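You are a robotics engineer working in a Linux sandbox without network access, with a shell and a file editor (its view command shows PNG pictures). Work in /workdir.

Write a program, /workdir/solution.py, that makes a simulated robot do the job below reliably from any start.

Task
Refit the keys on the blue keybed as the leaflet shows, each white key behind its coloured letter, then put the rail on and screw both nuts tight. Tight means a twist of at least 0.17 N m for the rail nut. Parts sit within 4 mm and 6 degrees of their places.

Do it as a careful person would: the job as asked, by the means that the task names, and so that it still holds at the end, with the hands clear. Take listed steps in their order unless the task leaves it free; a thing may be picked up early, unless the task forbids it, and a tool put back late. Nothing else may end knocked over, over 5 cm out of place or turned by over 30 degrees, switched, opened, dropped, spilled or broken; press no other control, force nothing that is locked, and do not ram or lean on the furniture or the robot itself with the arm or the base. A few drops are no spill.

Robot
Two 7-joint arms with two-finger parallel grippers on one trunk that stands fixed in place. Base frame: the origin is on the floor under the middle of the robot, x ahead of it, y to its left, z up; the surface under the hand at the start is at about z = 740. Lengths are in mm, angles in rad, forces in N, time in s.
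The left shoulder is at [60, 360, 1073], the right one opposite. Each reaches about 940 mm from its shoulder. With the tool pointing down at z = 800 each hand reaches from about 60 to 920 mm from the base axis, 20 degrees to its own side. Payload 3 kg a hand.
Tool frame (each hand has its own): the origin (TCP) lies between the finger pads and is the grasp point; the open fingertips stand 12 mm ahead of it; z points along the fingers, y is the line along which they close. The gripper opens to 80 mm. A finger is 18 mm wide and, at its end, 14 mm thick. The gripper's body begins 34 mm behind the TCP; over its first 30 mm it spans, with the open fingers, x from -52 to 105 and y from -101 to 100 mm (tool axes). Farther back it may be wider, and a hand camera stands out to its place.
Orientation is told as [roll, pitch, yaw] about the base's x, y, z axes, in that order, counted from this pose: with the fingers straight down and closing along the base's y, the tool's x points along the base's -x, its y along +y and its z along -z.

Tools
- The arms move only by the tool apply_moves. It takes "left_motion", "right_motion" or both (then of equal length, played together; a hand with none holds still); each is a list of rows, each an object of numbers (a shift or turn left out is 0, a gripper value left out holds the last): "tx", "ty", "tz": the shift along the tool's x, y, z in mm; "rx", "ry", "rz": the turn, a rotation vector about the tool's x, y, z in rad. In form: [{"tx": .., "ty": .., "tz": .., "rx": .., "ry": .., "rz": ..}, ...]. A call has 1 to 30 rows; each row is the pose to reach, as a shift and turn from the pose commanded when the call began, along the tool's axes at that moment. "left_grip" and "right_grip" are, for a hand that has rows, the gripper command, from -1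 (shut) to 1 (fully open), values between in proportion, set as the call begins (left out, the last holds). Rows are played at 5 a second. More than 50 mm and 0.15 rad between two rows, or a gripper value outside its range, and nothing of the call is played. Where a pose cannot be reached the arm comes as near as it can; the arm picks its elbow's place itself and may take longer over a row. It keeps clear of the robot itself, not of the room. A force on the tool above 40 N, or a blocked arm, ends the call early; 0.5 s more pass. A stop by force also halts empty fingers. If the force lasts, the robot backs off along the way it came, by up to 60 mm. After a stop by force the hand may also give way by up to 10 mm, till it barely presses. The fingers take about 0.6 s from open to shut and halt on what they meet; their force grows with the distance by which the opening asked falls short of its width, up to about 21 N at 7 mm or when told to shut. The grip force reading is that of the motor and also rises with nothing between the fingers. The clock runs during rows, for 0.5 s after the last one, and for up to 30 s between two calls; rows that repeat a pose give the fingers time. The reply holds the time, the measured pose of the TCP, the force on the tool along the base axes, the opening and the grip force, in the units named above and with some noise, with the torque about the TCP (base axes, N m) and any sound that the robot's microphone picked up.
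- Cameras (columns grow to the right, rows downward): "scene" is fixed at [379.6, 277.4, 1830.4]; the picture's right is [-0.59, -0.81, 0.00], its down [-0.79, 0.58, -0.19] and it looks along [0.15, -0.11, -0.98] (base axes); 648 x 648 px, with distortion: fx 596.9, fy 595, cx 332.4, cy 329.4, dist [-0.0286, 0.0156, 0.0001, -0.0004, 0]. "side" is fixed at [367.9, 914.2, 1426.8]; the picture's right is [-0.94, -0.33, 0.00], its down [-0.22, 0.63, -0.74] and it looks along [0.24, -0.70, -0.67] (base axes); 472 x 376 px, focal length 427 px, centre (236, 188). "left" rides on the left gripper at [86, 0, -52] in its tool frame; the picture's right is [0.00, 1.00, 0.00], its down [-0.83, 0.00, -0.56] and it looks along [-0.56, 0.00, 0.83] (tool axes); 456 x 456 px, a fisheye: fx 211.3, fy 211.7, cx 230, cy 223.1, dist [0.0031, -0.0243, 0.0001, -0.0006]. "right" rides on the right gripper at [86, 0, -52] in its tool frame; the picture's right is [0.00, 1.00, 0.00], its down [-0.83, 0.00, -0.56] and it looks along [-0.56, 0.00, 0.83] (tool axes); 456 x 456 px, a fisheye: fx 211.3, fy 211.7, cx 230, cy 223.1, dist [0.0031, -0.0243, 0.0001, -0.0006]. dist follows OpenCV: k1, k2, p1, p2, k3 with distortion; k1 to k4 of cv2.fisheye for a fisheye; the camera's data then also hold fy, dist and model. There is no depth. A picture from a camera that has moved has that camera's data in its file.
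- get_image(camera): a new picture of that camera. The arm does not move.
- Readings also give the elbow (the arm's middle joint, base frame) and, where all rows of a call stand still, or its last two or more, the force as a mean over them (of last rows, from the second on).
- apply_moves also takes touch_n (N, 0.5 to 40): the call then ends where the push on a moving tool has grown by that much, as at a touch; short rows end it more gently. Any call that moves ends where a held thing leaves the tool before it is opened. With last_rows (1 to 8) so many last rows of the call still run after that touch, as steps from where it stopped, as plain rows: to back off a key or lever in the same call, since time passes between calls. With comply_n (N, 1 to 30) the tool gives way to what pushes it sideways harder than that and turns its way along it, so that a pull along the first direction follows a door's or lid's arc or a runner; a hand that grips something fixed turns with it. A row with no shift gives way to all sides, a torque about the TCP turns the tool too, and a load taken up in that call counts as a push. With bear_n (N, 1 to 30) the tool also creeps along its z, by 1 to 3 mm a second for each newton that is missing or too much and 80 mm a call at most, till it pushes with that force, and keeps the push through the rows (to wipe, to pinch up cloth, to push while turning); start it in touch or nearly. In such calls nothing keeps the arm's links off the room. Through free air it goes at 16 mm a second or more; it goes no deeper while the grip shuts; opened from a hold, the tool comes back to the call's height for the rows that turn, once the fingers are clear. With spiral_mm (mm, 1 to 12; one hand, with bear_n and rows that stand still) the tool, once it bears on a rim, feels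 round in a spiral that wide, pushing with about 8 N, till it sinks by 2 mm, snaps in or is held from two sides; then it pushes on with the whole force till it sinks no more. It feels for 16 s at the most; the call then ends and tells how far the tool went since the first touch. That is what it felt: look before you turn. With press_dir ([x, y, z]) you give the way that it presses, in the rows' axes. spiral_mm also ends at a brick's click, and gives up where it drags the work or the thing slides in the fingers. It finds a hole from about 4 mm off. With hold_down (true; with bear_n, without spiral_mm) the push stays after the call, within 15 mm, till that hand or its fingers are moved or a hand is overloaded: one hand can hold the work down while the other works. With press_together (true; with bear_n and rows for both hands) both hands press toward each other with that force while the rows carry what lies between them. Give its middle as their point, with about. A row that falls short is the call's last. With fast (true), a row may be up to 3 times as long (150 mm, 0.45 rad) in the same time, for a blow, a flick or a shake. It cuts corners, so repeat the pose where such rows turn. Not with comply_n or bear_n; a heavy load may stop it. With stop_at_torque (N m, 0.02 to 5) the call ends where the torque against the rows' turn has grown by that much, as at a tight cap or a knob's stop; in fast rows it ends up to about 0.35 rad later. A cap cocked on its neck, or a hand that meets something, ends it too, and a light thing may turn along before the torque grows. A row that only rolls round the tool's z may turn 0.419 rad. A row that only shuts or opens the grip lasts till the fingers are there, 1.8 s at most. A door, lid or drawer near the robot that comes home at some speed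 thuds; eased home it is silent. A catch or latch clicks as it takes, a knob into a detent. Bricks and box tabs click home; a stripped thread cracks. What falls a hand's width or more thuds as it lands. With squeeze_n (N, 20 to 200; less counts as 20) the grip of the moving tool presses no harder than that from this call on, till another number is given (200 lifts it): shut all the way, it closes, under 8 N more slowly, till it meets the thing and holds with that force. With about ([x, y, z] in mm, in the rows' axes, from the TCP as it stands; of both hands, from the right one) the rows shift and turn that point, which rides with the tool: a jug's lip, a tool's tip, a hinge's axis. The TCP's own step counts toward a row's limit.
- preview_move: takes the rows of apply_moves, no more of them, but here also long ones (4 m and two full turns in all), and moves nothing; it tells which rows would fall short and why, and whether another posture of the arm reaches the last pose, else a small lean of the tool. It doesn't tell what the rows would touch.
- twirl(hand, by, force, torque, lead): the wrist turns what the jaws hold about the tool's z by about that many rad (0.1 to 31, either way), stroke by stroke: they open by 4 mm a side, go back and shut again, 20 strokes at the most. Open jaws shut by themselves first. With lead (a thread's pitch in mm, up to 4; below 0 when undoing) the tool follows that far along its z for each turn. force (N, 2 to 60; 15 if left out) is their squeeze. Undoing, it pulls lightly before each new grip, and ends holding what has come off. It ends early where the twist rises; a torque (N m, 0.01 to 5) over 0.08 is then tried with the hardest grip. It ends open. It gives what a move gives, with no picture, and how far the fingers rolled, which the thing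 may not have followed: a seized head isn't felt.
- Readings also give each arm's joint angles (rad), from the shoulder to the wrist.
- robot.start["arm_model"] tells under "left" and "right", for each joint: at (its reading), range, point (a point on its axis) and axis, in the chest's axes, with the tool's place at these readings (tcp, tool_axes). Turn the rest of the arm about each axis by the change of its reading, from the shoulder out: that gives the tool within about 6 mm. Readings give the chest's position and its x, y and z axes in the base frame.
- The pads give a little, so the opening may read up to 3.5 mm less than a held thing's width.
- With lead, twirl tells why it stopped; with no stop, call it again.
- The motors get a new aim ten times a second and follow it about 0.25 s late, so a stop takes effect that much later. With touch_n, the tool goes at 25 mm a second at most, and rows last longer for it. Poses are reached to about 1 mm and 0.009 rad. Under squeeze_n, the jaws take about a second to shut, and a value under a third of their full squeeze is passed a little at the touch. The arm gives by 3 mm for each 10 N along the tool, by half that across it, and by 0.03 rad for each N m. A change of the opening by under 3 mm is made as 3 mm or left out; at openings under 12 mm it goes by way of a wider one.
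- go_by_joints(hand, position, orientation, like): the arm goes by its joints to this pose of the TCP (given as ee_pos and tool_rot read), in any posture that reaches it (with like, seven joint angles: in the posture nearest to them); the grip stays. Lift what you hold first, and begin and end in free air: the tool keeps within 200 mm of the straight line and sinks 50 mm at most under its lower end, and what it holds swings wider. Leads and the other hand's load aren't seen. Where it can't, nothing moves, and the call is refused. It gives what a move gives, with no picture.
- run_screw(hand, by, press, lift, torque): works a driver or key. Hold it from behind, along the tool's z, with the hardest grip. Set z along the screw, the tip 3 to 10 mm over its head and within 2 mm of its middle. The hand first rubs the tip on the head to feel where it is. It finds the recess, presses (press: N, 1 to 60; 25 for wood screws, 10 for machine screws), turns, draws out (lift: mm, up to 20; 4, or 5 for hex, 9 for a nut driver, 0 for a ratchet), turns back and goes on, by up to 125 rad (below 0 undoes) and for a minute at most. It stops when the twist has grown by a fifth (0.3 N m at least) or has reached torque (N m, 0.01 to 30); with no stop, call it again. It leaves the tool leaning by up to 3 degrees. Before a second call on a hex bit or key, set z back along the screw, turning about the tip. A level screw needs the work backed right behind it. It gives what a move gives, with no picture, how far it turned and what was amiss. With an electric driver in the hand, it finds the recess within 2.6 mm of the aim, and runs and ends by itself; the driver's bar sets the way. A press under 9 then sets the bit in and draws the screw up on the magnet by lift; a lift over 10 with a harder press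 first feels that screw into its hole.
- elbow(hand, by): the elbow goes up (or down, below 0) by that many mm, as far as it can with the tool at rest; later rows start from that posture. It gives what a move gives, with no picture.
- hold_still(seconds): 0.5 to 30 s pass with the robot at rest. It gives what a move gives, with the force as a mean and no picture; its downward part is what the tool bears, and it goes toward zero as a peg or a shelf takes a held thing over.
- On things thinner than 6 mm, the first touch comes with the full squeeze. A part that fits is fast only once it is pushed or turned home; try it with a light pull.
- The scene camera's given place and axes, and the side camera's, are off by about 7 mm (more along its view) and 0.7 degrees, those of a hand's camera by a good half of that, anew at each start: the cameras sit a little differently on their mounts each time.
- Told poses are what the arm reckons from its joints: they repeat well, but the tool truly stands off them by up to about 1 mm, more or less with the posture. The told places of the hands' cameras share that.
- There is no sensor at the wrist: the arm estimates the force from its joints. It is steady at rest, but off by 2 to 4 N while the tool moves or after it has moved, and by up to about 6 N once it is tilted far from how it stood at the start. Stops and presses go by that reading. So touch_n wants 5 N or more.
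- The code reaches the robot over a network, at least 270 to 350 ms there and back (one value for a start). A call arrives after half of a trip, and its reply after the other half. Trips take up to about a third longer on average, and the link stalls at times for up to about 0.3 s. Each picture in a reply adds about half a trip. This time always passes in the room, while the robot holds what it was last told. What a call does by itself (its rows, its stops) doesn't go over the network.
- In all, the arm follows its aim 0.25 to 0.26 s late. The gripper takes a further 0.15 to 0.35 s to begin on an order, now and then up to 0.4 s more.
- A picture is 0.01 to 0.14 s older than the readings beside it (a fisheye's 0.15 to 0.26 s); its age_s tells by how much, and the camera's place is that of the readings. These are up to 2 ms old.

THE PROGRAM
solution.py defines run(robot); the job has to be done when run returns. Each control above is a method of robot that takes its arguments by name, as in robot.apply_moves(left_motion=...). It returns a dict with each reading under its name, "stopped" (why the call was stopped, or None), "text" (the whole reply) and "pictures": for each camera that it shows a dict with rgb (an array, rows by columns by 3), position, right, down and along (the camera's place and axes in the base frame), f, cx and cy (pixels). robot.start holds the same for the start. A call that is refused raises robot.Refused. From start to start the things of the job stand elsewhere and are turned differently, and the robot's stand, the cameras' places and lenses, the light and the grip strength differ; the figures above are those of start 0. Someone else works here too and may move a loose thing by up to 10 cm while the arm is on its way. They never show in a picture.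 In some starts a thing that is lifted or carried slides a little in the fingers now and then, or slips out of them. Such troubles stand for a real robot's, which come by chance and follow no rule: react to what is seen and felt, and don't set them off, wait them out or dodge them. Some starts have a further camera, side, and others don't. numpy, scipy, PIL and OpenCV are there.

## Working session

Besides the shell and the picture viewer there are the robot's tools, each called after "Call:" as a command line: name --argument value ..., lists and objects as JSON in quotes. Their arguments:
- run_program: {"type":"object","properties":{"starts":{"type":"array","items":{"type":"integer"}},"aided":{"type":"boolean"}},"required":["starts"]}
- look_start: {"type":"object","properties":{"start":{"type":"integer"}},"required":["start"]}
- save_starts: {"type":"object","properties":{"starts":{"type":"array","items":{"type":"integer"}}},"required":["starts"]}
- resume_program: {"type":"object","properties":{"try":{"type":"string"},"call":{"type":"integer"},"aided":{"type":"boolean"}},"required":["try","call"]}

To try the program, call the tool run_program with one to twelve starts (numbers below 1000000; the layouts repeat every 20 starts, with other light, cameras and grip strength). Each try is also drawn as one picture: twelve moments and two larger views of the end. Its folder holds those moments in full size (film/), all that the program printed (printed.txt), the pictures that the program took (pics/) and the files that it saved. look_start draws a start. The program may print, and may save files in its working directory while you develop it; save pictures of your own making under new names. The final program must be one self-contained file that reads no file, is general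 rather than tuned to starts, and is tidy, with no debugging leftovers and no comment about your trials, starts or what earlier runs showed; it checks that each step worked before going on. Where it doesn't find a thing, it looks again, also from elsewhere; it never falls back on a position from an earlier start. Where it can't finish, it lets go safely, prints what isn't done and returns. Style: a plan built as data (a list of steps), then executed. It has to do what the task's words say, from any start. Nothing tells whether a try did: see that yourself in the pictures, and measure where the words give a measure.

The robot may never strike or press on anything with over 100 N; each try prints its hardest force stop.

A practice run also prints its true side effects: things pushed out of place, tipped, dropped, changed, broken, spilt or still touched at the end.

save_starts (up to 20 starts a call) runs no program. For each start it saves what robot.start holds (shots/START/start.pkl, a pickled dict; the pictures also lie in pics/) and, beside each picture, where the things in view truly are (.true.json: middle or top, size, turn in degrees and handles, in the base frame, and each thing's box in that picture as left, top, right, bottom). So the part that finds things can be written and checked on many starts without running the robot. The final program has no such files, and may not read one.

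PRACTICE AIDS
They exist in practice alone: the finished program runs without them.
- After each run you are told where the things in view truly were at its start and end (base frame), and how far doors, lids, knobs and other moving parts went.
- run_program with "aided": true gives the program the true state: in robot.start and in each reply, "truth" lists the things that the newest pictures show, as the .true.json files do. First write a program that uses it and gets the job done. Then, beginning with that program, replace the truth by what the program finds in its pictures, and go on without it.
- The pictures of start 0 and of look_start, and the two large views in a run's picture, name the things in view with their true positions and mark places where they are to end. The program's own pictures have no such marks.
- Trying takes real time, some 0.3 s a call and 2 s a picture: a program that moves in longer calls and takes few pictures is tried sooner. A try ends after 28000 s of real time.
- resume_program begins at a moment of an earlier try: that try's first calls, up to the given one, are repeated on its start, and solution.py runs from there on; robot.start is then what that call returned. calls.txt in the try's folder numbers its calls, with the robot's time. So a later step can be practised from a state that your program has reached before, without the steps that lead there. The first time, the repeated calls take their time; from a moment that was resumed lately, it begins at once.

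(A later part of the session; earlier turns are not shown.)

View /workdir/v/sc0.png

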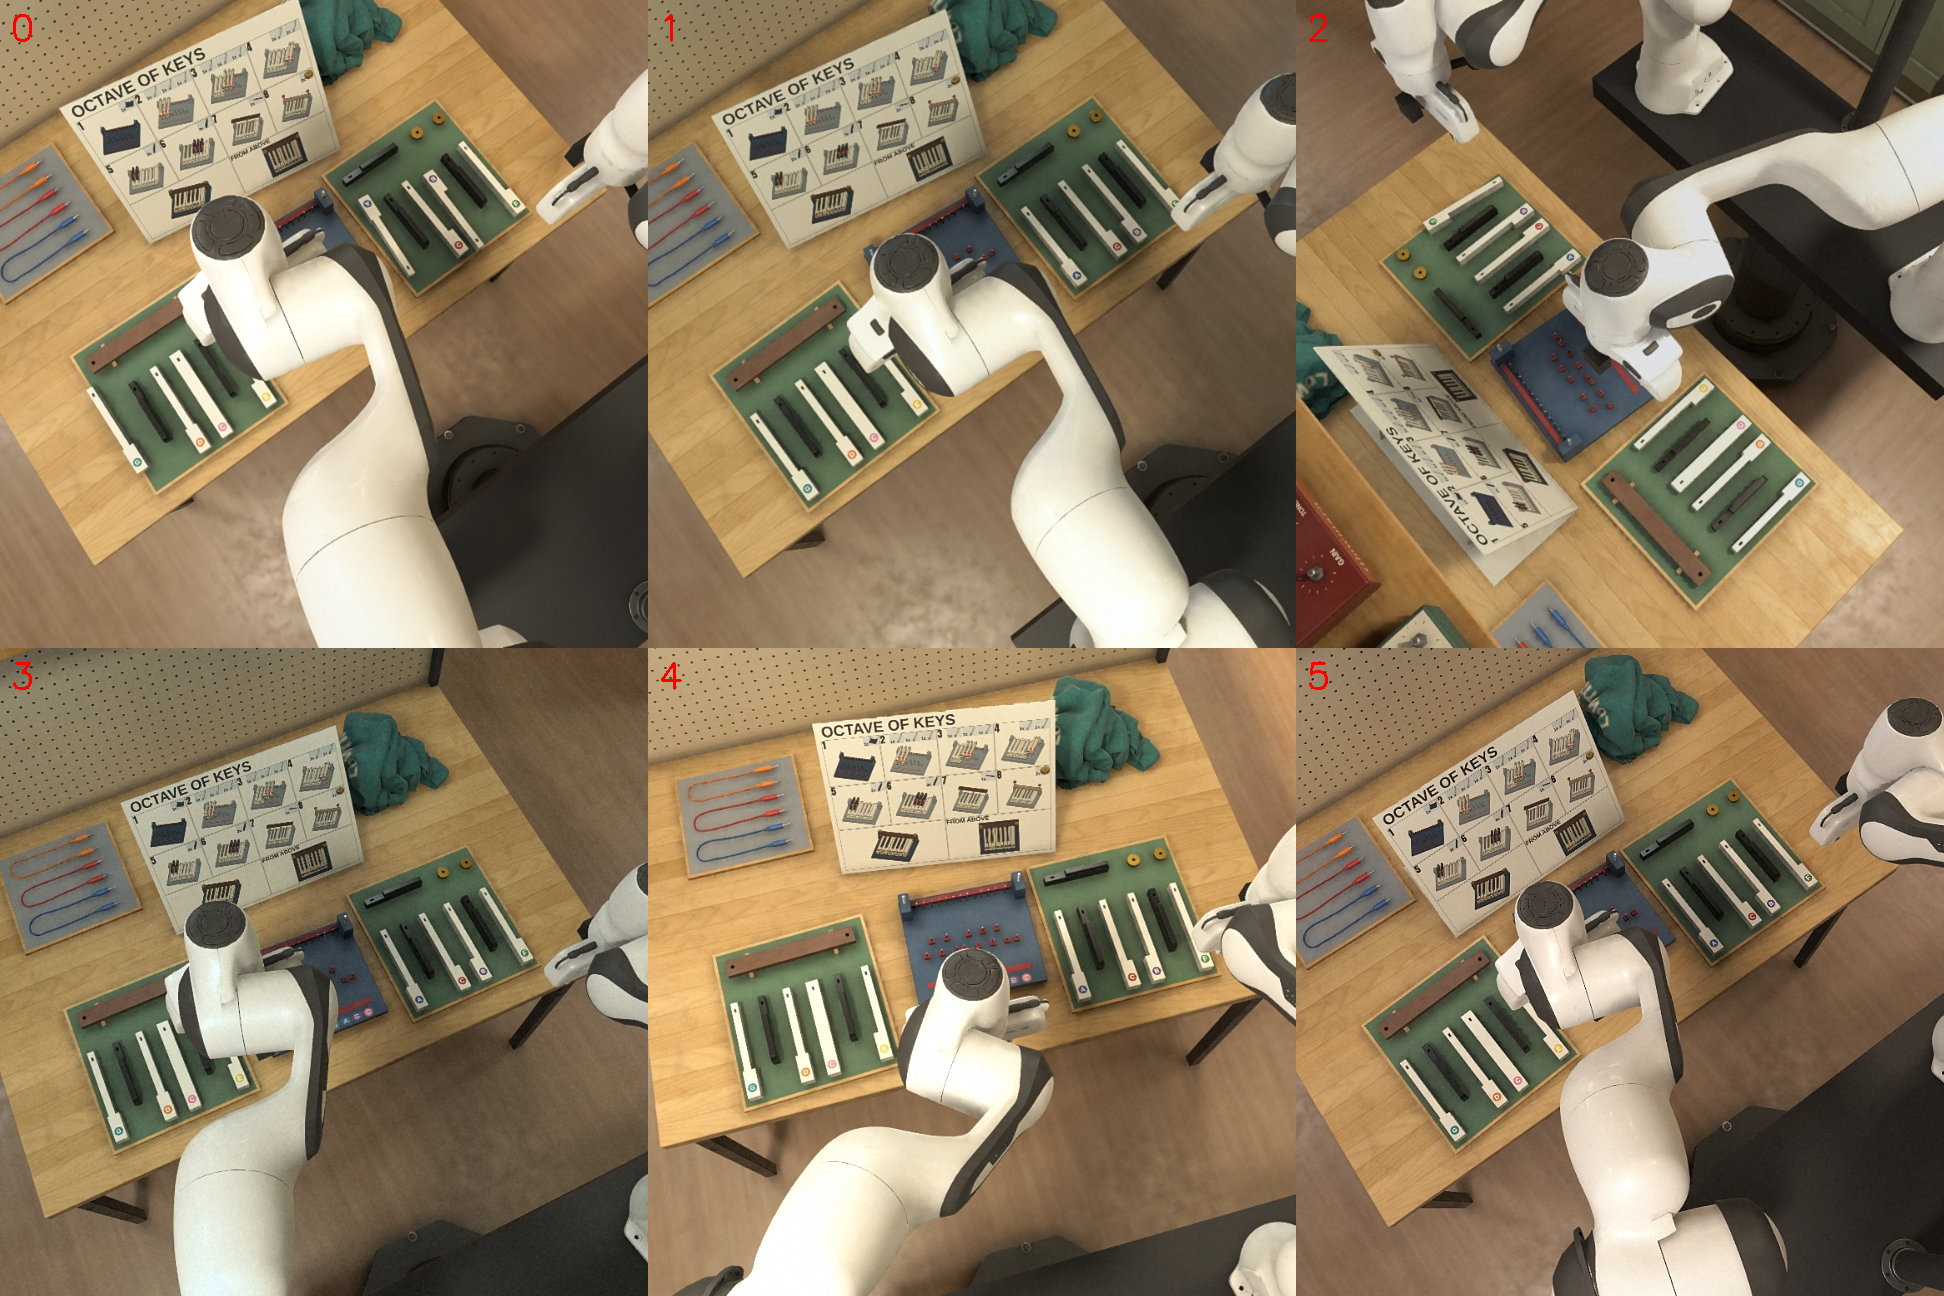

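View /workdir/v/sc1.png

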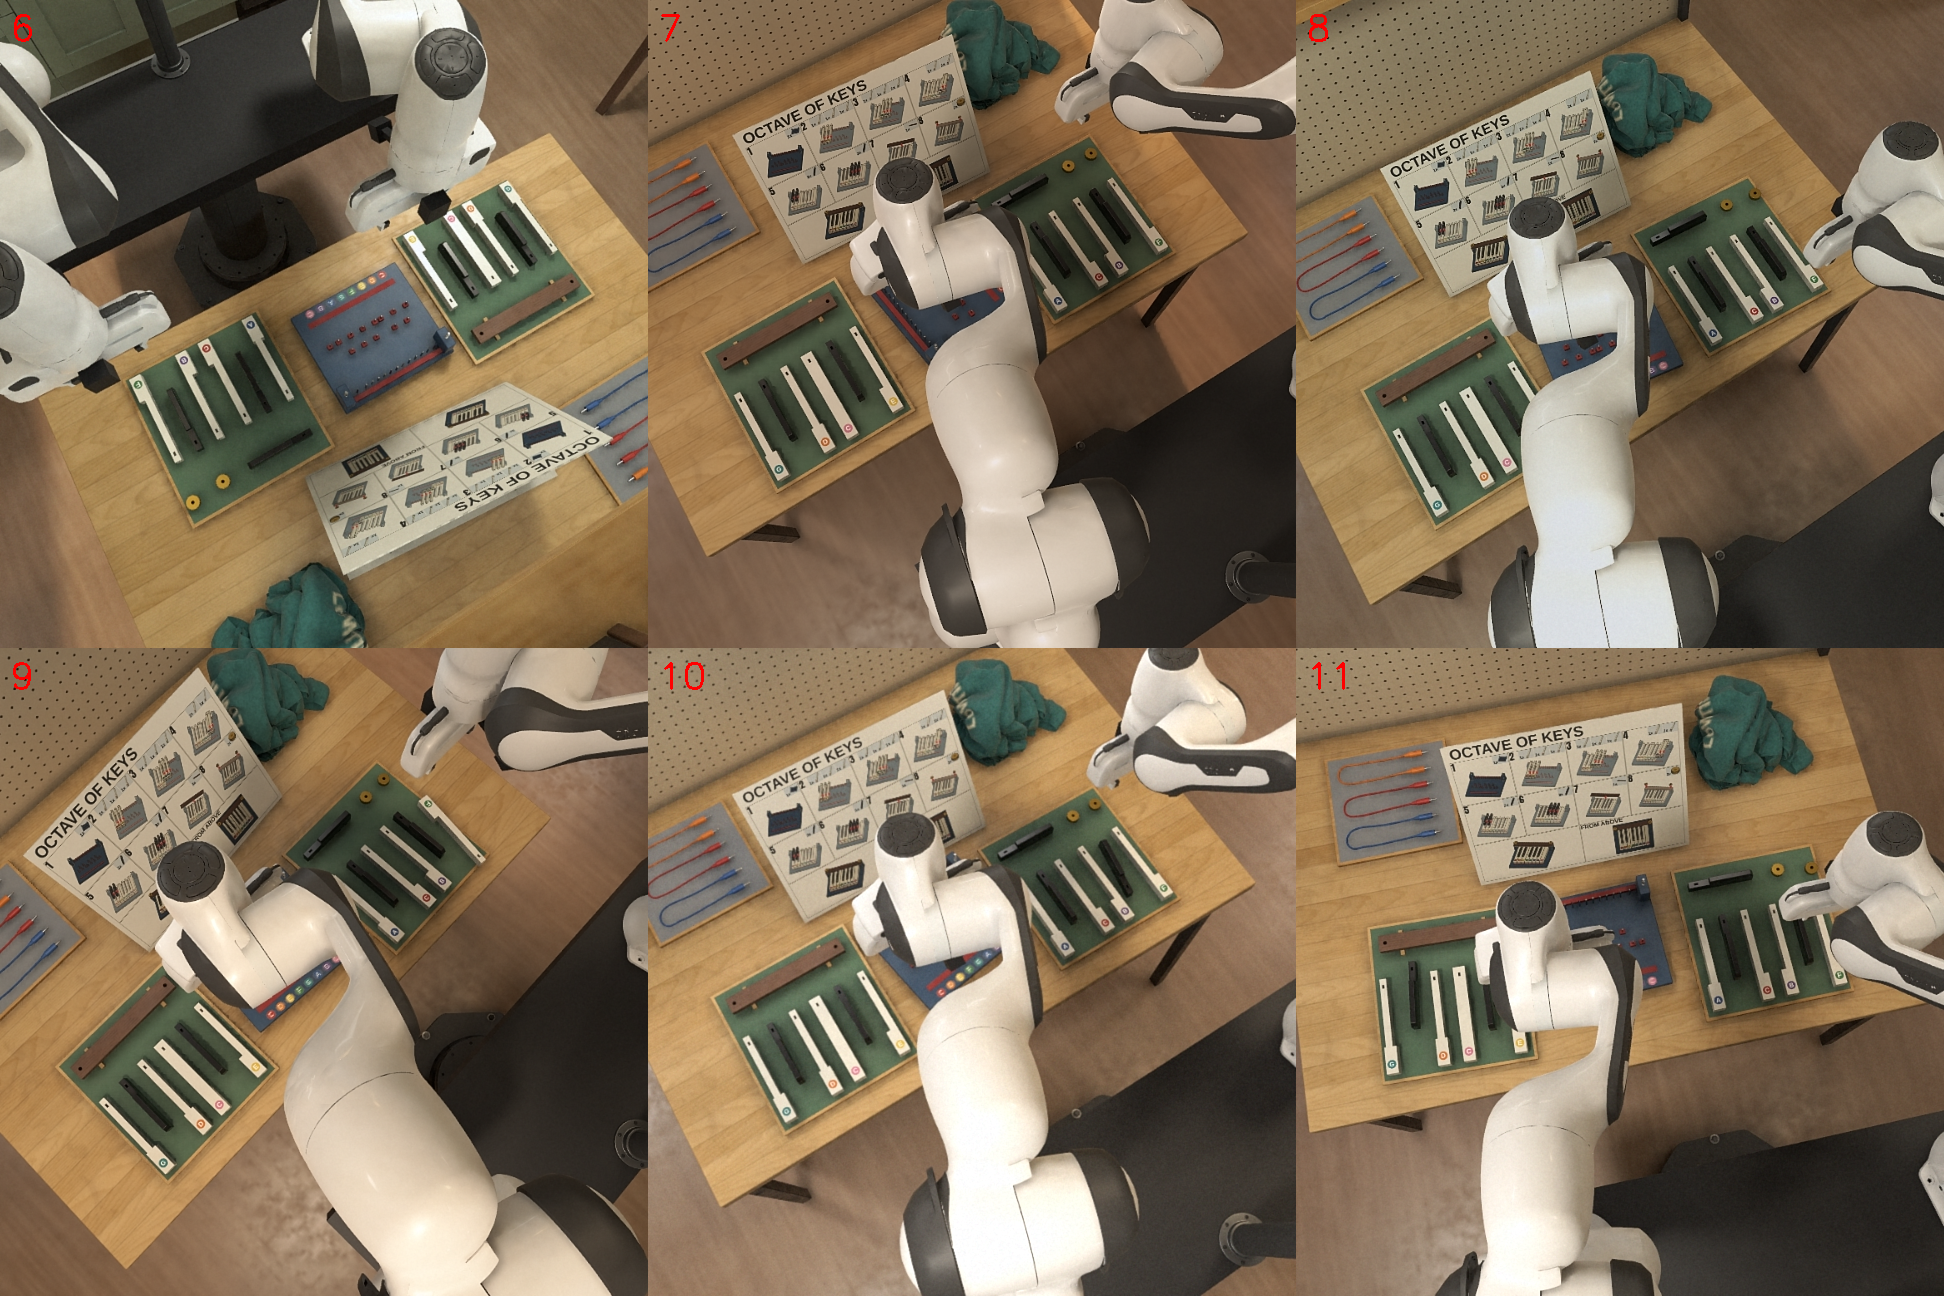

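View /workdir/v/sc2.png

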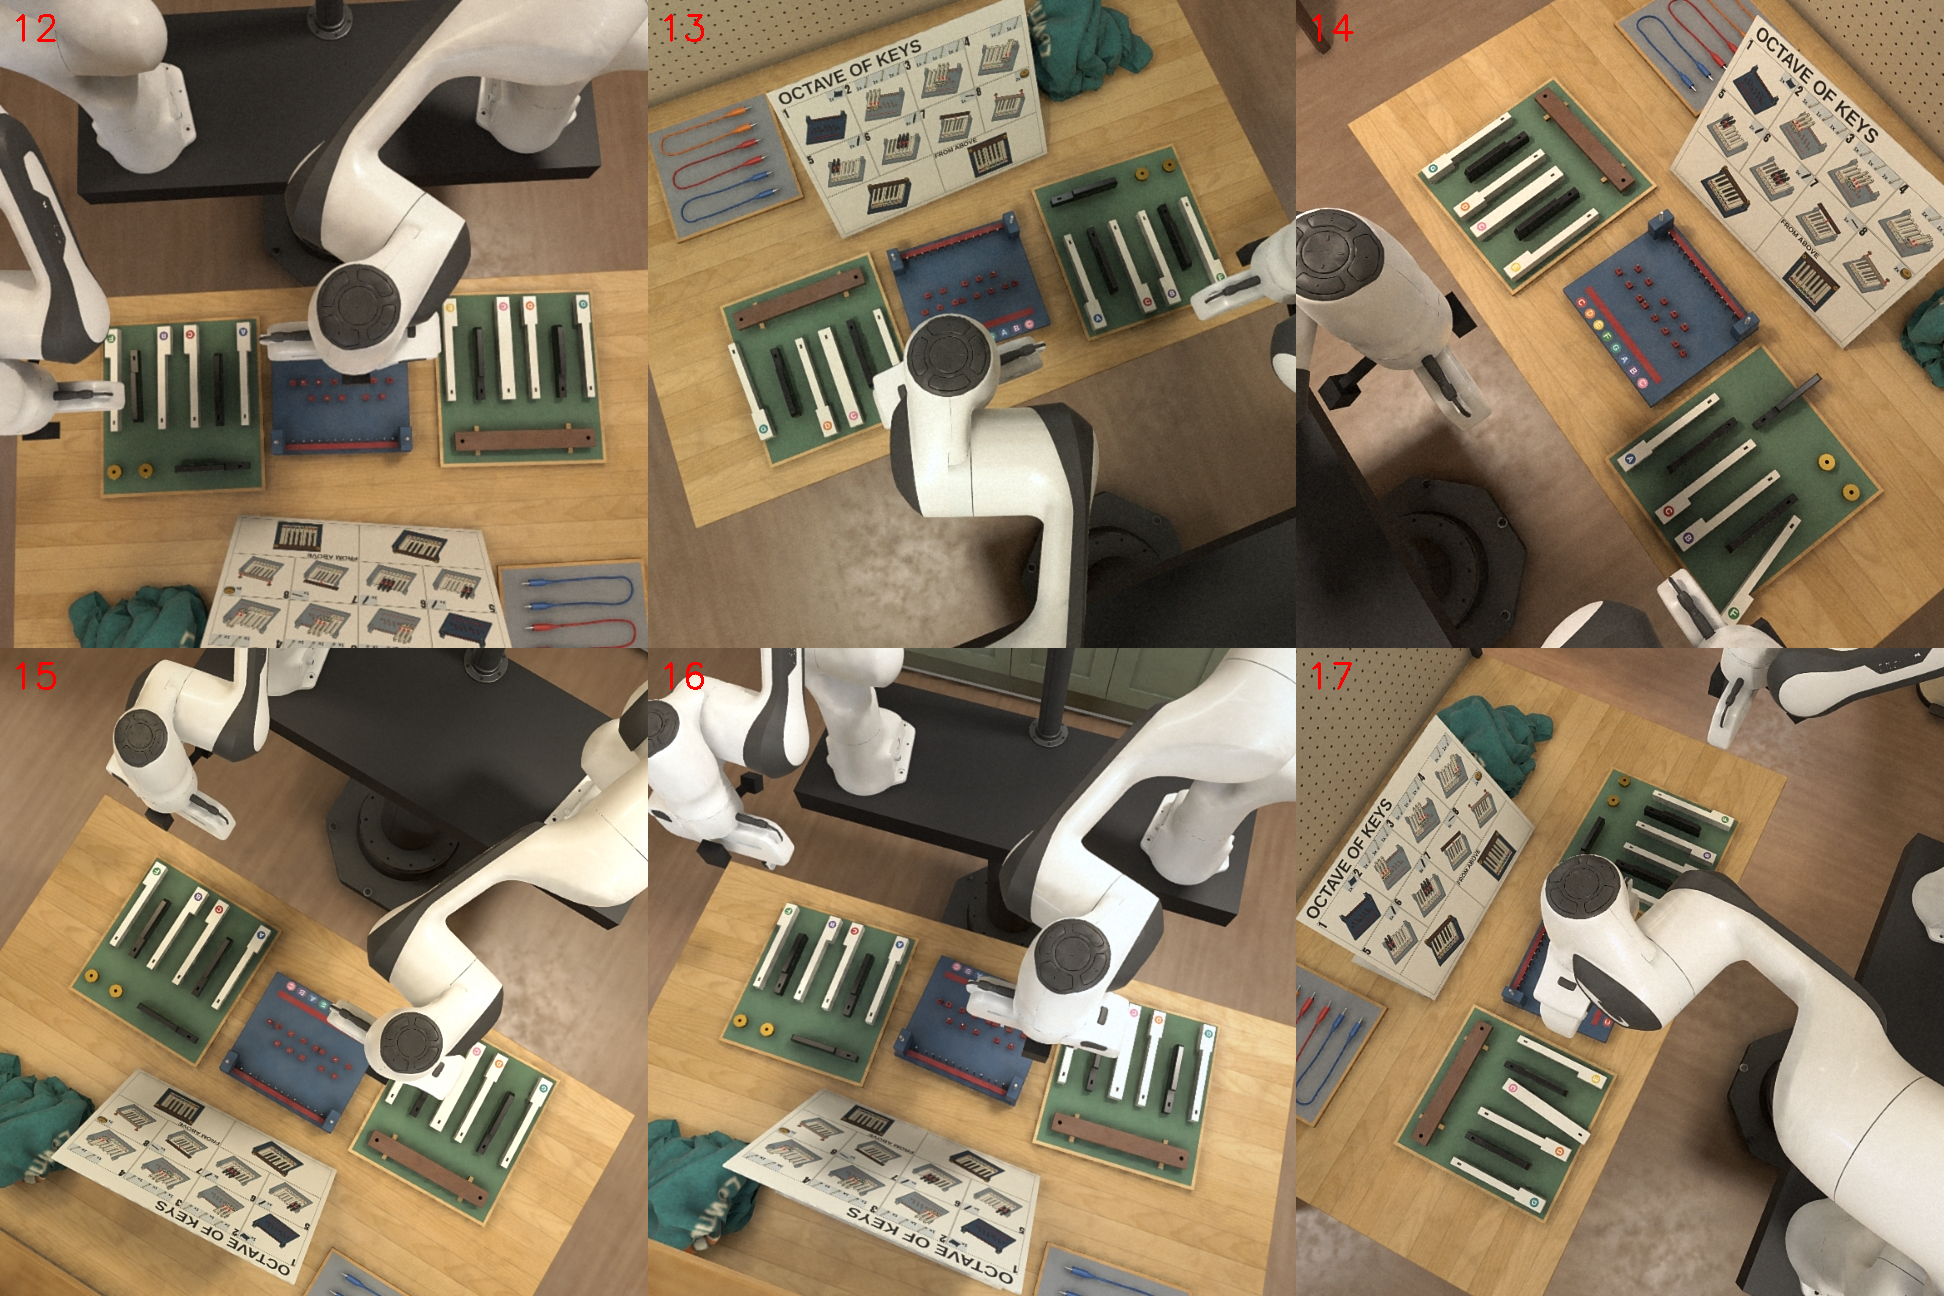

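```bash
cd /workdir; python3 -c "
import json,glob
for s in range(20):
    T={}
    for f in glob.glob(f'shots/{s}/pics/*.true.json'):
        for t in json.load(open(f))['things']:
            T[(t['name'],tuple(t['centre']))]=t
    print(s, '; '.join(f\"{k[0].replace(' dot key','').replace(' key','')} {int(k[1][0])},{int(k[1][1])},{int(t['yaw'])}\" for k,t in sorted(T.items(),key=lambda kv:-kv[0][1][1])), 'z', [t['foot_top_z'][0] for k,t in T.items() if 'keybed' in k[0]])
"
```

```text
0 teal 640,581,-90; black 631,516,-91; orange 604,470,-91; key rail 763,442,-91; pink 603,423,-91; black 627,375,-91; yellow 600,329,-91; bluebed 689,141,-94; blue 643,-31,85; black 646,-80,-90; black 780,-94,0; red 620,-127,-90; purple 609,-168,88; rail nut 780,-210,-90; black 646,-221,-90; green 620,-268,-90 z [740.0]
1 teal 644,625,-88; black 671,578,-88; orange 647,531,-88; key rail 807,512,-88; pink 648,484,-88; black 675,437,-88; yellow 651,390,-88; bluebed 749,195,-95; blue 670,17,-90; black 696,-30,-90; black 830,-44,0; red 670,-77,-90; purple 670,-124,-90; rail nut 830,-160,-90; black 696,-171,-90; green 670,-218,-90 z [740.0]
2 teal 570,417,-90; black 596,370,-90; orange 570,323,-90; key rail 730,300,-90; pink 570,276,-90; black 596,229,-90; yellow 570,182,-90; bluebed 651,1,-96; blue 570,-183,-90; black 596,-230,-90; black 730,-244,0; red 570,-277,-90; purple 570,-324,-90; rail nut 730,-360,-90; black 596,-371,-90; green 571,-420,83 z [740.0]
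3 teal 672,474,-90; black 698,427,-90; orange 672,380,-90; key rail 832,356,-90; pink 672,333,-90; black 697,286,-90; yellow 671,239,-90; bluebed 717,44,-92; blue 670,-133,-90; black 696,-180,-90; black 830,-194,0; red 670,-227,-90; purple 670,-274,-90; rail nut 830,-310,-90; black 696,-321,-90; green 670,-367,-90 z [740.0]
4 teal 643,425,-87; black 671,379,-87; orange 647,331,-87; key rail 808,314,-87; pink 649,284,-87; black 677,238,-87; yellow 653,190,-87; bluebed 748,-14,-92; blue 670,-183,-90; black 696,-230,-90; black 830,-244,0; red 670,-277,-90; purple 670,-324,-90; rail nut 830,-360,-90; black 696,-371,-90; green 670,-417,-90 z [740.0]
5 teal 558,514,-86; black 587,469,-86; orange 564,420,-86; key rail 725,407,-86; pink 567,373,-86; black 596,328,-86; yellow 573,279,-86; bluebed 658,86,-91; blue 570,-83,-90; black 596,-130,-90; black 730,-144,0; red 570,-177,-90; purple 570,-224,-90; rail nut 730,-260,-90; black 596,-271,-90; green 570,-317,-90 z [740.0]
6 teal 570,468,-90; black 596,421,-90; orange 570,374,-90; key rail 730,350,-90; pink 570,327,-90; black 596,280,-90; yellow 570,233,-90; bluebed 626,61,-90; blue 570,-133,-90; black 596,-180,-90; black 730,-194,0; red 570,-227,-90; purple 570,-274,-90; rail nut 730,-310,-90; black 596,-321,-90; green 570,-367,-90 z [740.0]
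7 teal 503,615,-90; black 529,568,-90; orange 503,521,-90; key rail 663,498,-90; pink 503,474,-90; black 530,427,-90; yellow 504,380,-90; bluebed 587,198,8; blue 510,16,-90; black 536,-31,-90; black 670,-46,0; red 510,-78,-90; purple 510,-125,-90; rail nut 670,-162,-90; black 536,-172,-90; green 509,-219,-90 z [740.0]
8 teal 620,467,-90; black 646,420,-90; orange 620,373,-90; key rail 780,350,-90; pink 620,326,-90; black 646,279,-90; yellow 620,232,-90; bluebed 659,51,-99; blue 624,-134,-94; black 648,-182,-94; black 780,-205,-4; red 619,-227,-94; purple 616,-274,-94; rail nut 773,-321,-94; black 639,-323,-94; green 610,-368,-94 z [740.0]
9 teal 520,617,-90; black 546,570,-90; orange 520,523,-90; key rail 680,500,-90; pink 520,476,-90; black 546,429,-90; yellow 520,382,-90; bluebed 584,203,-95; blue 507,17,-89; black 534,-30,-89; black 668,-42,1; red 508,-77,-89; purple 509,-124,-89; rail nut 670,-158,-89; black 536,-171,-89; green 493,-221,82 z [740.0]
10 teal 520,567,-90; black 546,520,-90; orange 520,473,-90; key rail 680,450,-90; pink 520,426,-90; black 546,379,-90; yellow 520,332,-90; bluebed 604,151,-81; blue 520,-33,-90; black 546,-80,-90; black 680,-94,0; red 520,-127,-90; purple 520,-174,-90; rail nut 680,-210,-90; black 536,-216,81; green 520,-268,-90 z [740.0]
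11 teal 526,624,-92; black 576,570,-96; orange 523,530,-92; key rail 682,501,-92; pink 521,483,-92; black 545,435,-92; yellow 517,389,-92; bluebed 604,214,-88; blue 520,17,-90; black 546,-30,-90; black 680,-44,0; red 520,-77,-90; purple 520,-124,-90; rail nut 680,-160,-90; black 546,-171,-90; green 520,-218,-90 z [740.0]
12 teal 502,417,-91; black 527,369,-91; orange 500,323,-91; key rail 659,296,-91; pink 498,276,-91; black 523,228,-91; yellow 496,182,-91; bluebed 560,-17,-91; blue 520,-183,-90; black 546,-230,-90; black 680,-244,0; red 520,-277,-90; purple 520,-324,-90; rail nut 680,-360,-90; black 533,-375,92; green 520,-418,-90 z [740.0]
13 teal 704,532,-87; black 696,470,-90; orange 670,423,-90; key rail 830,400,-90; pink 670,376,-90; black 696,329,-90; yellow 670,282,-90; bluebed 738,111,-93; blue 677,-85,-92; black 701,-134,-92; black 834,-154,-2; red 672,-179,-92; purple 670,-226,-92; rail nut 829,-270,-92; black 694,-274,-92; green 666,-320,-92 z [740.0]
14 teal 614,465,-87; black 643,420,-87; orange 620,371,-87; key rail 781,357,-87; pink 623,324,-87; black 652,279,-87; yellow 629,230,-87; bluebed 704,35,-90; blue 598,-131,-90; black 624,-178,-90; black 770,-202,91; red 598,-225,-90; purple 599,-272,-90; rail nut 759,-308,-90; black 625,-319,-90; green 586,-372,-75 z [740.0]
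15 teal 590,520,-87; black 618,474,-87; orange 594,426,-87; key rail 755,410,-87; pink 596,379,-87; black 624,333,-87; yellow 600,285,-87; bluebed 692,101,-88; blue 620,-83,-90; black 646,-130,-90; black 780,-144,0; red 620,-177,-90; purple 620,-224,-90; rail nut 780,-260,-90; black 646,-271,-90; green 620,-318,-90 z [740.0]
16 teal 513,474,-89; black 540,427,-89; orange 515,380,-89; key rail 675,360,-89; pink 516,333,-89; black 543,286,-89; yellow 518,239,-89; bluebed 555,59,-95; blue 520,-133,-90; black 546,-180,-90; black 680,-194,0; red 520,-227,-90; purple 520,-274,-90; rail nut 680,-310,-90; black 546,-321,-90; green 520,-367,-90 z [740.0]
17 teal 620,517,-90; black 646,470,-90; orange 620,423,-90; key rail 780,400,-90; pink 602,372,82; black 646,329,-90; yellow 620,282,-90; bluebed 676,100,-87; blue 620,-83,-90; black 646,-130,-90; black 780,-144,0; red 620,-177,-90; purple 620,-224,-90; rail nut 780,-260,-90; black 646,-271,-90; green 620,-318,-90 z [740.0]
18 teal 506,573,-90; black 532,526,-90; orange 506,479,-90; key rail 665,455,-90; pink 505,432,-90; black 531,385,-90; yellow 505,338,-90; bluebed 602,150,-92; blue 528,-37,-94; black 550,-86,-94; black 683,-110,-4; red 521,-131,-94; purple 517,-177,-94; black 540,-226,-94; rail nut 674,-226,-94; green 510,-271,-94 z [740.0]
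19 teal 520,567,-90; black 546,520,-90; orange 520,473,-90; key rail 680,450,-90; pink 520,426,-90; black 546,379,-90; yellow 520,332,-90; bluebed 601,149,-97; blue 515,-36,-91; black 540,-84,-91; black 674,-101,-1; red 514,-130,-91; purple 513,-177,-91; rail nut 672,-217,-91; black 538,-225,-91; green 500,-286,-113 z [740.0]
```

Call:
look_start --start 7

```text
clock: 0.0
left_ee_pos: [535.0, 242.3, 1043.6]
left_tool_rot: [0.0, 0.002, 0.0]
left_force: [0.0, 0.0, 0.0]
left_torque: [0.0, 0.0, 0.0]
left_width: 80.1
left_finger_force: 0.0
left_joint angles: [0.131, -0.141, 0.11, 2.306, 0.019, 0.977, 0.229]
left_elbow: [94.9, 346.1, 1397.1]
right_ee_pos: [627.6, -171.4, 1035.9]
right_tool_rot: [0.0, 0.0, 0.0]
right_force: [0.0, 0.0, 0.0]
right_torque: [0.0, 0.0, 0.0]
right_width: 80.1
right_finger_force: 0.0
right_joint angles: [0.239, 0.182, 0.086, 1.929, -0.019, 1.033, 0.333]
right_elbow: [191.9, -319.9, 1368.9]
chest position: [0.2, -0.3, 1072.8]
chest axes: [[1.0, 0.0, 0.0], [0.0, 1.0, 0.0], [0.0, 0.0, 1.0]]
pictures: runs/002_start7/pics/000_scene.png, runs/002_start7/pics/000_right.png, runs/002_start7/pics/000_left.png, runs/002_start7/pics/000_side.png
```

```bash
cd /workdir; python3 -c "
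import pickle, numpy as np, cv2
d=pickle.load(open('shots/7/start.pkl','rb'))
ims=[cv2.resize(d['pictures'][c]['rgb'][:,:,::-1],None,fx=2,fy=2,interpolation=cv2.INTER_CUBIC) for c in ['left','side']]
H=max(i.shape[0] for i in ims)
cv2.imwrite('v/a.png',np.hstack([np.pad(i,((0,H-i.shape[0]),(0,0),(0,0))) for i in ims]))
d=pickle.load(open('shots/13/start.pkl','rb'))
im=d['pictures']['scene']['rgb'][:,:,::-1]
cv2.imwrite('v/b.png',cv2.resize(im[0:350,110:430],None,fx=4,fy=4,interpolation=cv2.INTER_CUBIC))
"
```

```text
(no output)
```

View /workdir/v/a.png

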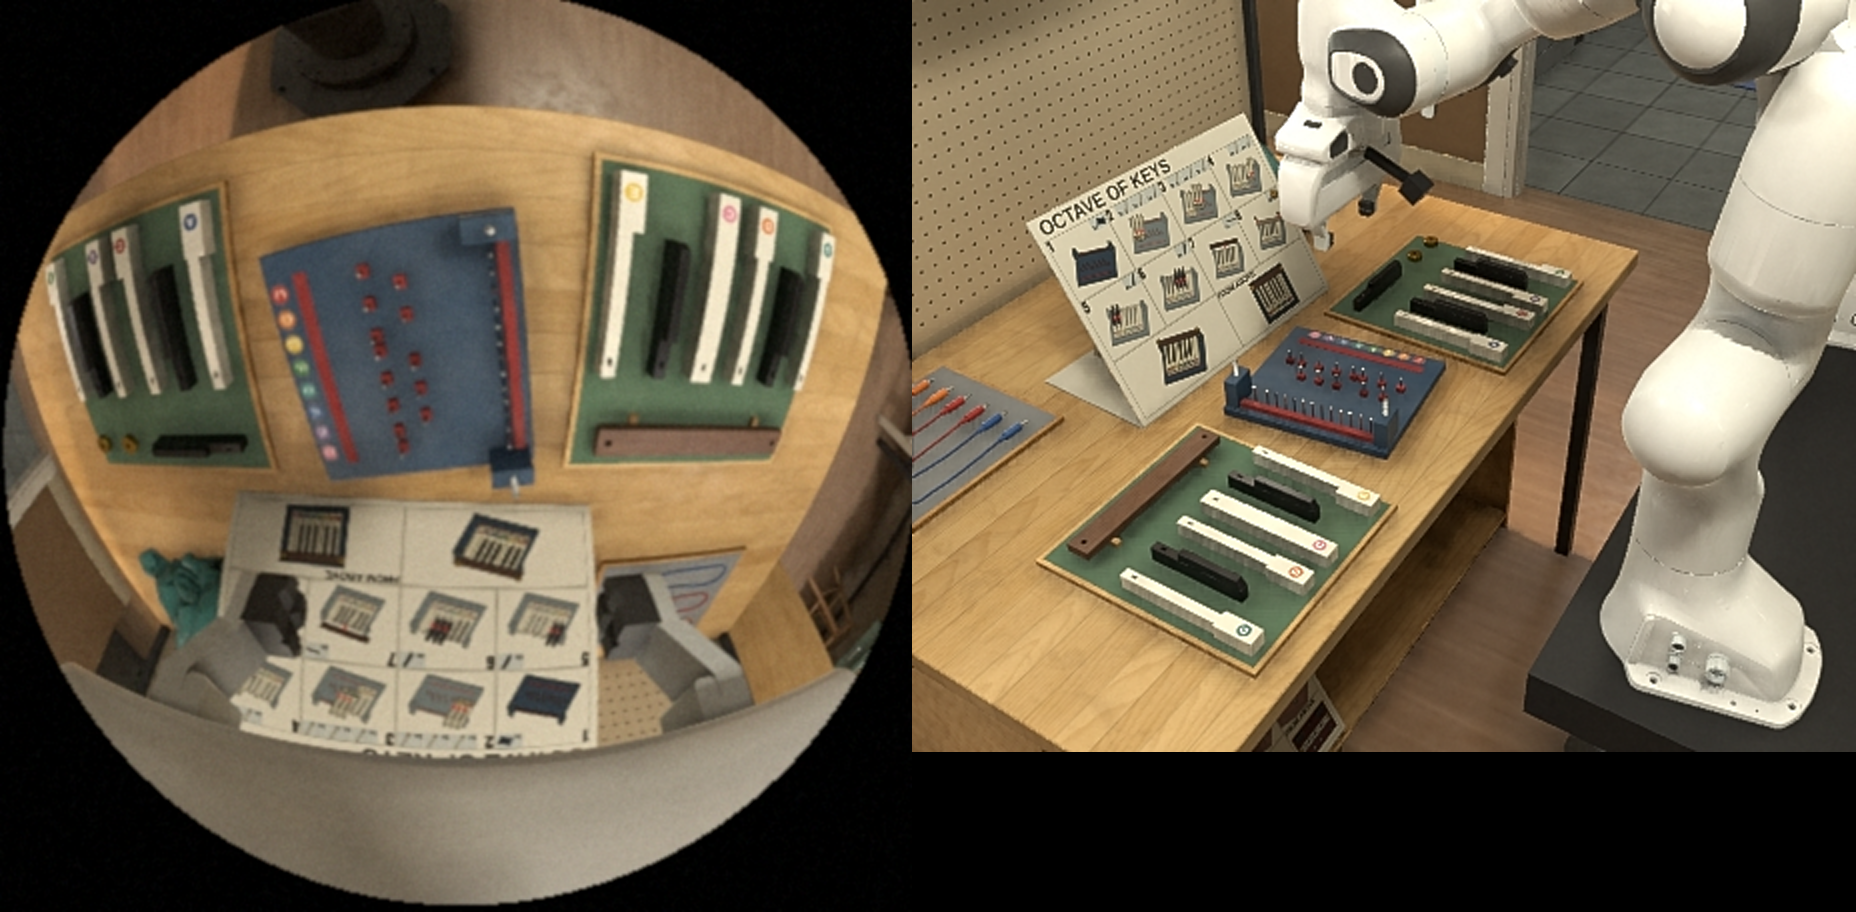

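View /workdir/v/b.png

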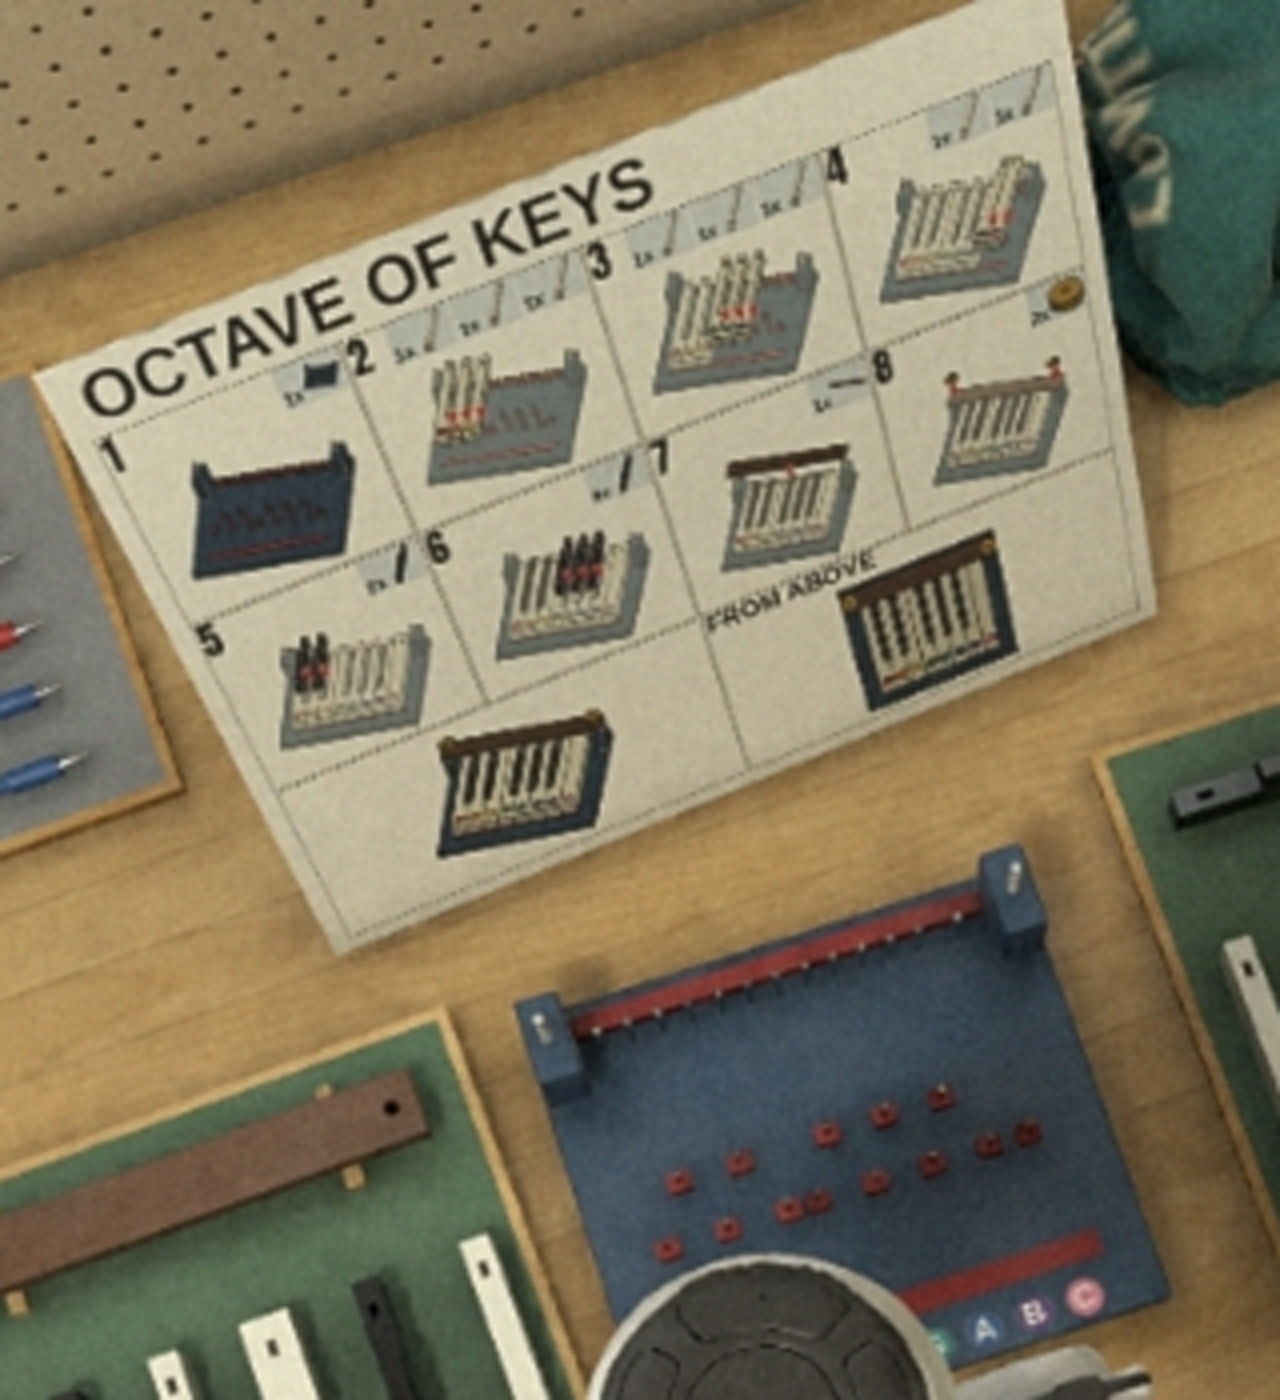

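View /workdir/runs/002_start7/pics/000_side.png

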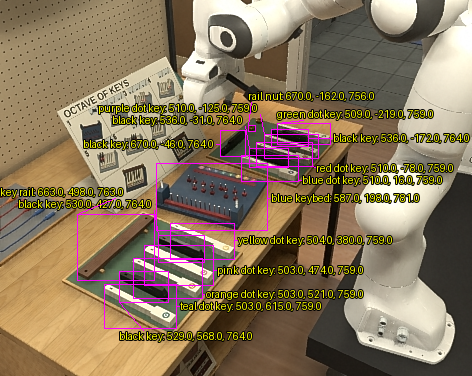

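```bash
cd /workdir; ls -R runs | head -30; which gcc g++ cc; python3 -m pip list 2>/dev/null
```

```text
runs:
002_start7

runs/002_start7:
pics

runs/002_start7/pics:
000_left.json
000_left.png
000_right.json
000_right.png
000_scene.json
000_scene.png
000_side.json
000_side.pngwhich: no gcc in (/usr/local/sbin:/usr/local/bin:/usr/sbin:/usr/bin:/sbin:/bin)
which: no g++ in (/usr/local/sbin:/usr/local/bin:/usr/sbin:/usr/bin:/sbin:/bin)
which: no cc in (/usr/local/sbin:/usr/local/bin:/usr/sbin:/usr/bin:/sbin:/bin)
```

```bash
mkdir -p /workdir/dev; cd /workdir; cat > dev/xlib.py <<'EOF'
import numpy as np, pickle, time
from scipy.spatial.transform import Rotation as Rot
R0 = np.diag([-1., 1., -1.])
def rpy(r, p, y): return Rot.from_euler('xyz', [r, p, y]).as_matrix() @ R0
class X:
    def __init__(s, robot):
        s.r = robot; s.last = robot.start; s.log = []
        s.cmd = {h: s.pose(h) for h in ('left', 'right')}
    def pose(s, h):
        return np.array(s.last[h + '_ee_pos'], float), rpy(*s.last[h + '_tool_rot'])
    def go(s, h, p, R, step=40, grip=None, hold=0, **kw):
        p0, Ra = s.cmd[h]; p = np.array(p, float)
        d = Ra.T @ (p - p0); w = Rot.from_matrix(Ra.T @ R).as_rotvec()
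        n = int(max(1, np.ceil(np.linalg.norm(d) / step), np.ceil(np.linalg.norm(w) / .13)))
        rows = [dict(zip(('tx', 'ty', 'tz', 'rx', 'ry', 'rz'), map(float, np.r_[d, w] * (i + 1) / n))) for i in range(n)]
        rows += [rows[-1]] * hold
        a = {h + '_motion': rows}
        if grip is not None: a[h + '_grip'] = grip
        t = time.time()
        s.last = s.r.apply_moves(**a, **kw)
        s.cmd[h] = (p, R)
        q, Q = s.pose(h)
        if s.last['stopped']: s.cmd[h] = (q, Q)
        print(h, 'go', p.round(1), 'err', (q - p).round(1), (Rot.from_matrix(Q @ R.T).as_rotvec()).round(3), 'F', s.last[h + '_force'], 'w', s.last[h + '_width'], s.last[h+'_finger_force'], s.last['stopped'], list(s.last.get('pictures', {})), 't', s.last['clock'], round(time.time() - t, 1))
        return s.last
    def pic(s, c, tag=''):
        t = time.time()
        r = s.r.get_image(camera=c)
        s.log.append(dict(tag=tag, cam=c, pic=r['pictures'][c], read={k: v for k, v in s.last.items() if k != 'pictures'}, truth=r.get('truth'), reply={k: v for k, v in r.items() if k != 'pictures'}))
        return r
    def save(s): pickle.dump(s.log, open('log.pkl', 'wb'))
EOF
cat dev/xlib.py > solution.py; cat >> solution.py <<'EOF'
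def run(robot):
    x = X(robot)
    T = {t['name']: t for t in robot.start['truth']}
    c = np.array(T['blue keybed']['centre']); print(T['blue keybed'])
    x.go('right', [400, -450, 1050], rpy(0, 0, 0))
    print(x.last['text'])
    for i, (dx, dy, z, yaw, pit) in enumerate([(60,0,950,0,0),(60,0,880,0,0),(0,0,850,0,0),(-40,0,830,0,0),(-40,60,830,0,0),(-40,-60,830,0,0),(60,60,850,0,0),(60,-60,850,0,0),
          (100,0,900,0,.4),(-90,0,830,0,-.15),(-130,0,800,0,0),(-60,0,900,0,0),(0,0,870,1.0,0),(0,0,870,1.57,0),(0,60,850,1.57,0),(0,0,870,0,0),(0,0,870,-1.0,0),(0,0,870,-1.57,0),(0,-60,850,-1.57,0),(0,0,950,0,0)]):
        x.go('left', [c[0] + dx, c[1] + dy, z], rpy(0, pit, yaw), hold=1)
        r = x.pic('left', 'bed')
        if i == 0: print(r['text'])
    for p in [(560, 480, 900), (560, 480, 820),(560,380,820),(560,560,820), (680, 480, 820),(680,380,820)]:
        x.go('left', p, rpy(0, 0, 0), hold=1); x.pic('left', 'tray')
    for p in [(560, -100, 900), (560, -100, 820), (560, -200, 820), (680, -200, 820),(680, -60, 820)]:
        x.go('right', p, rpy(0, 0, 0), hold=1); x.pic('right', 'tray')
    x.pic('scene')
    x.save()
EOF
```

```text
(no output)
```

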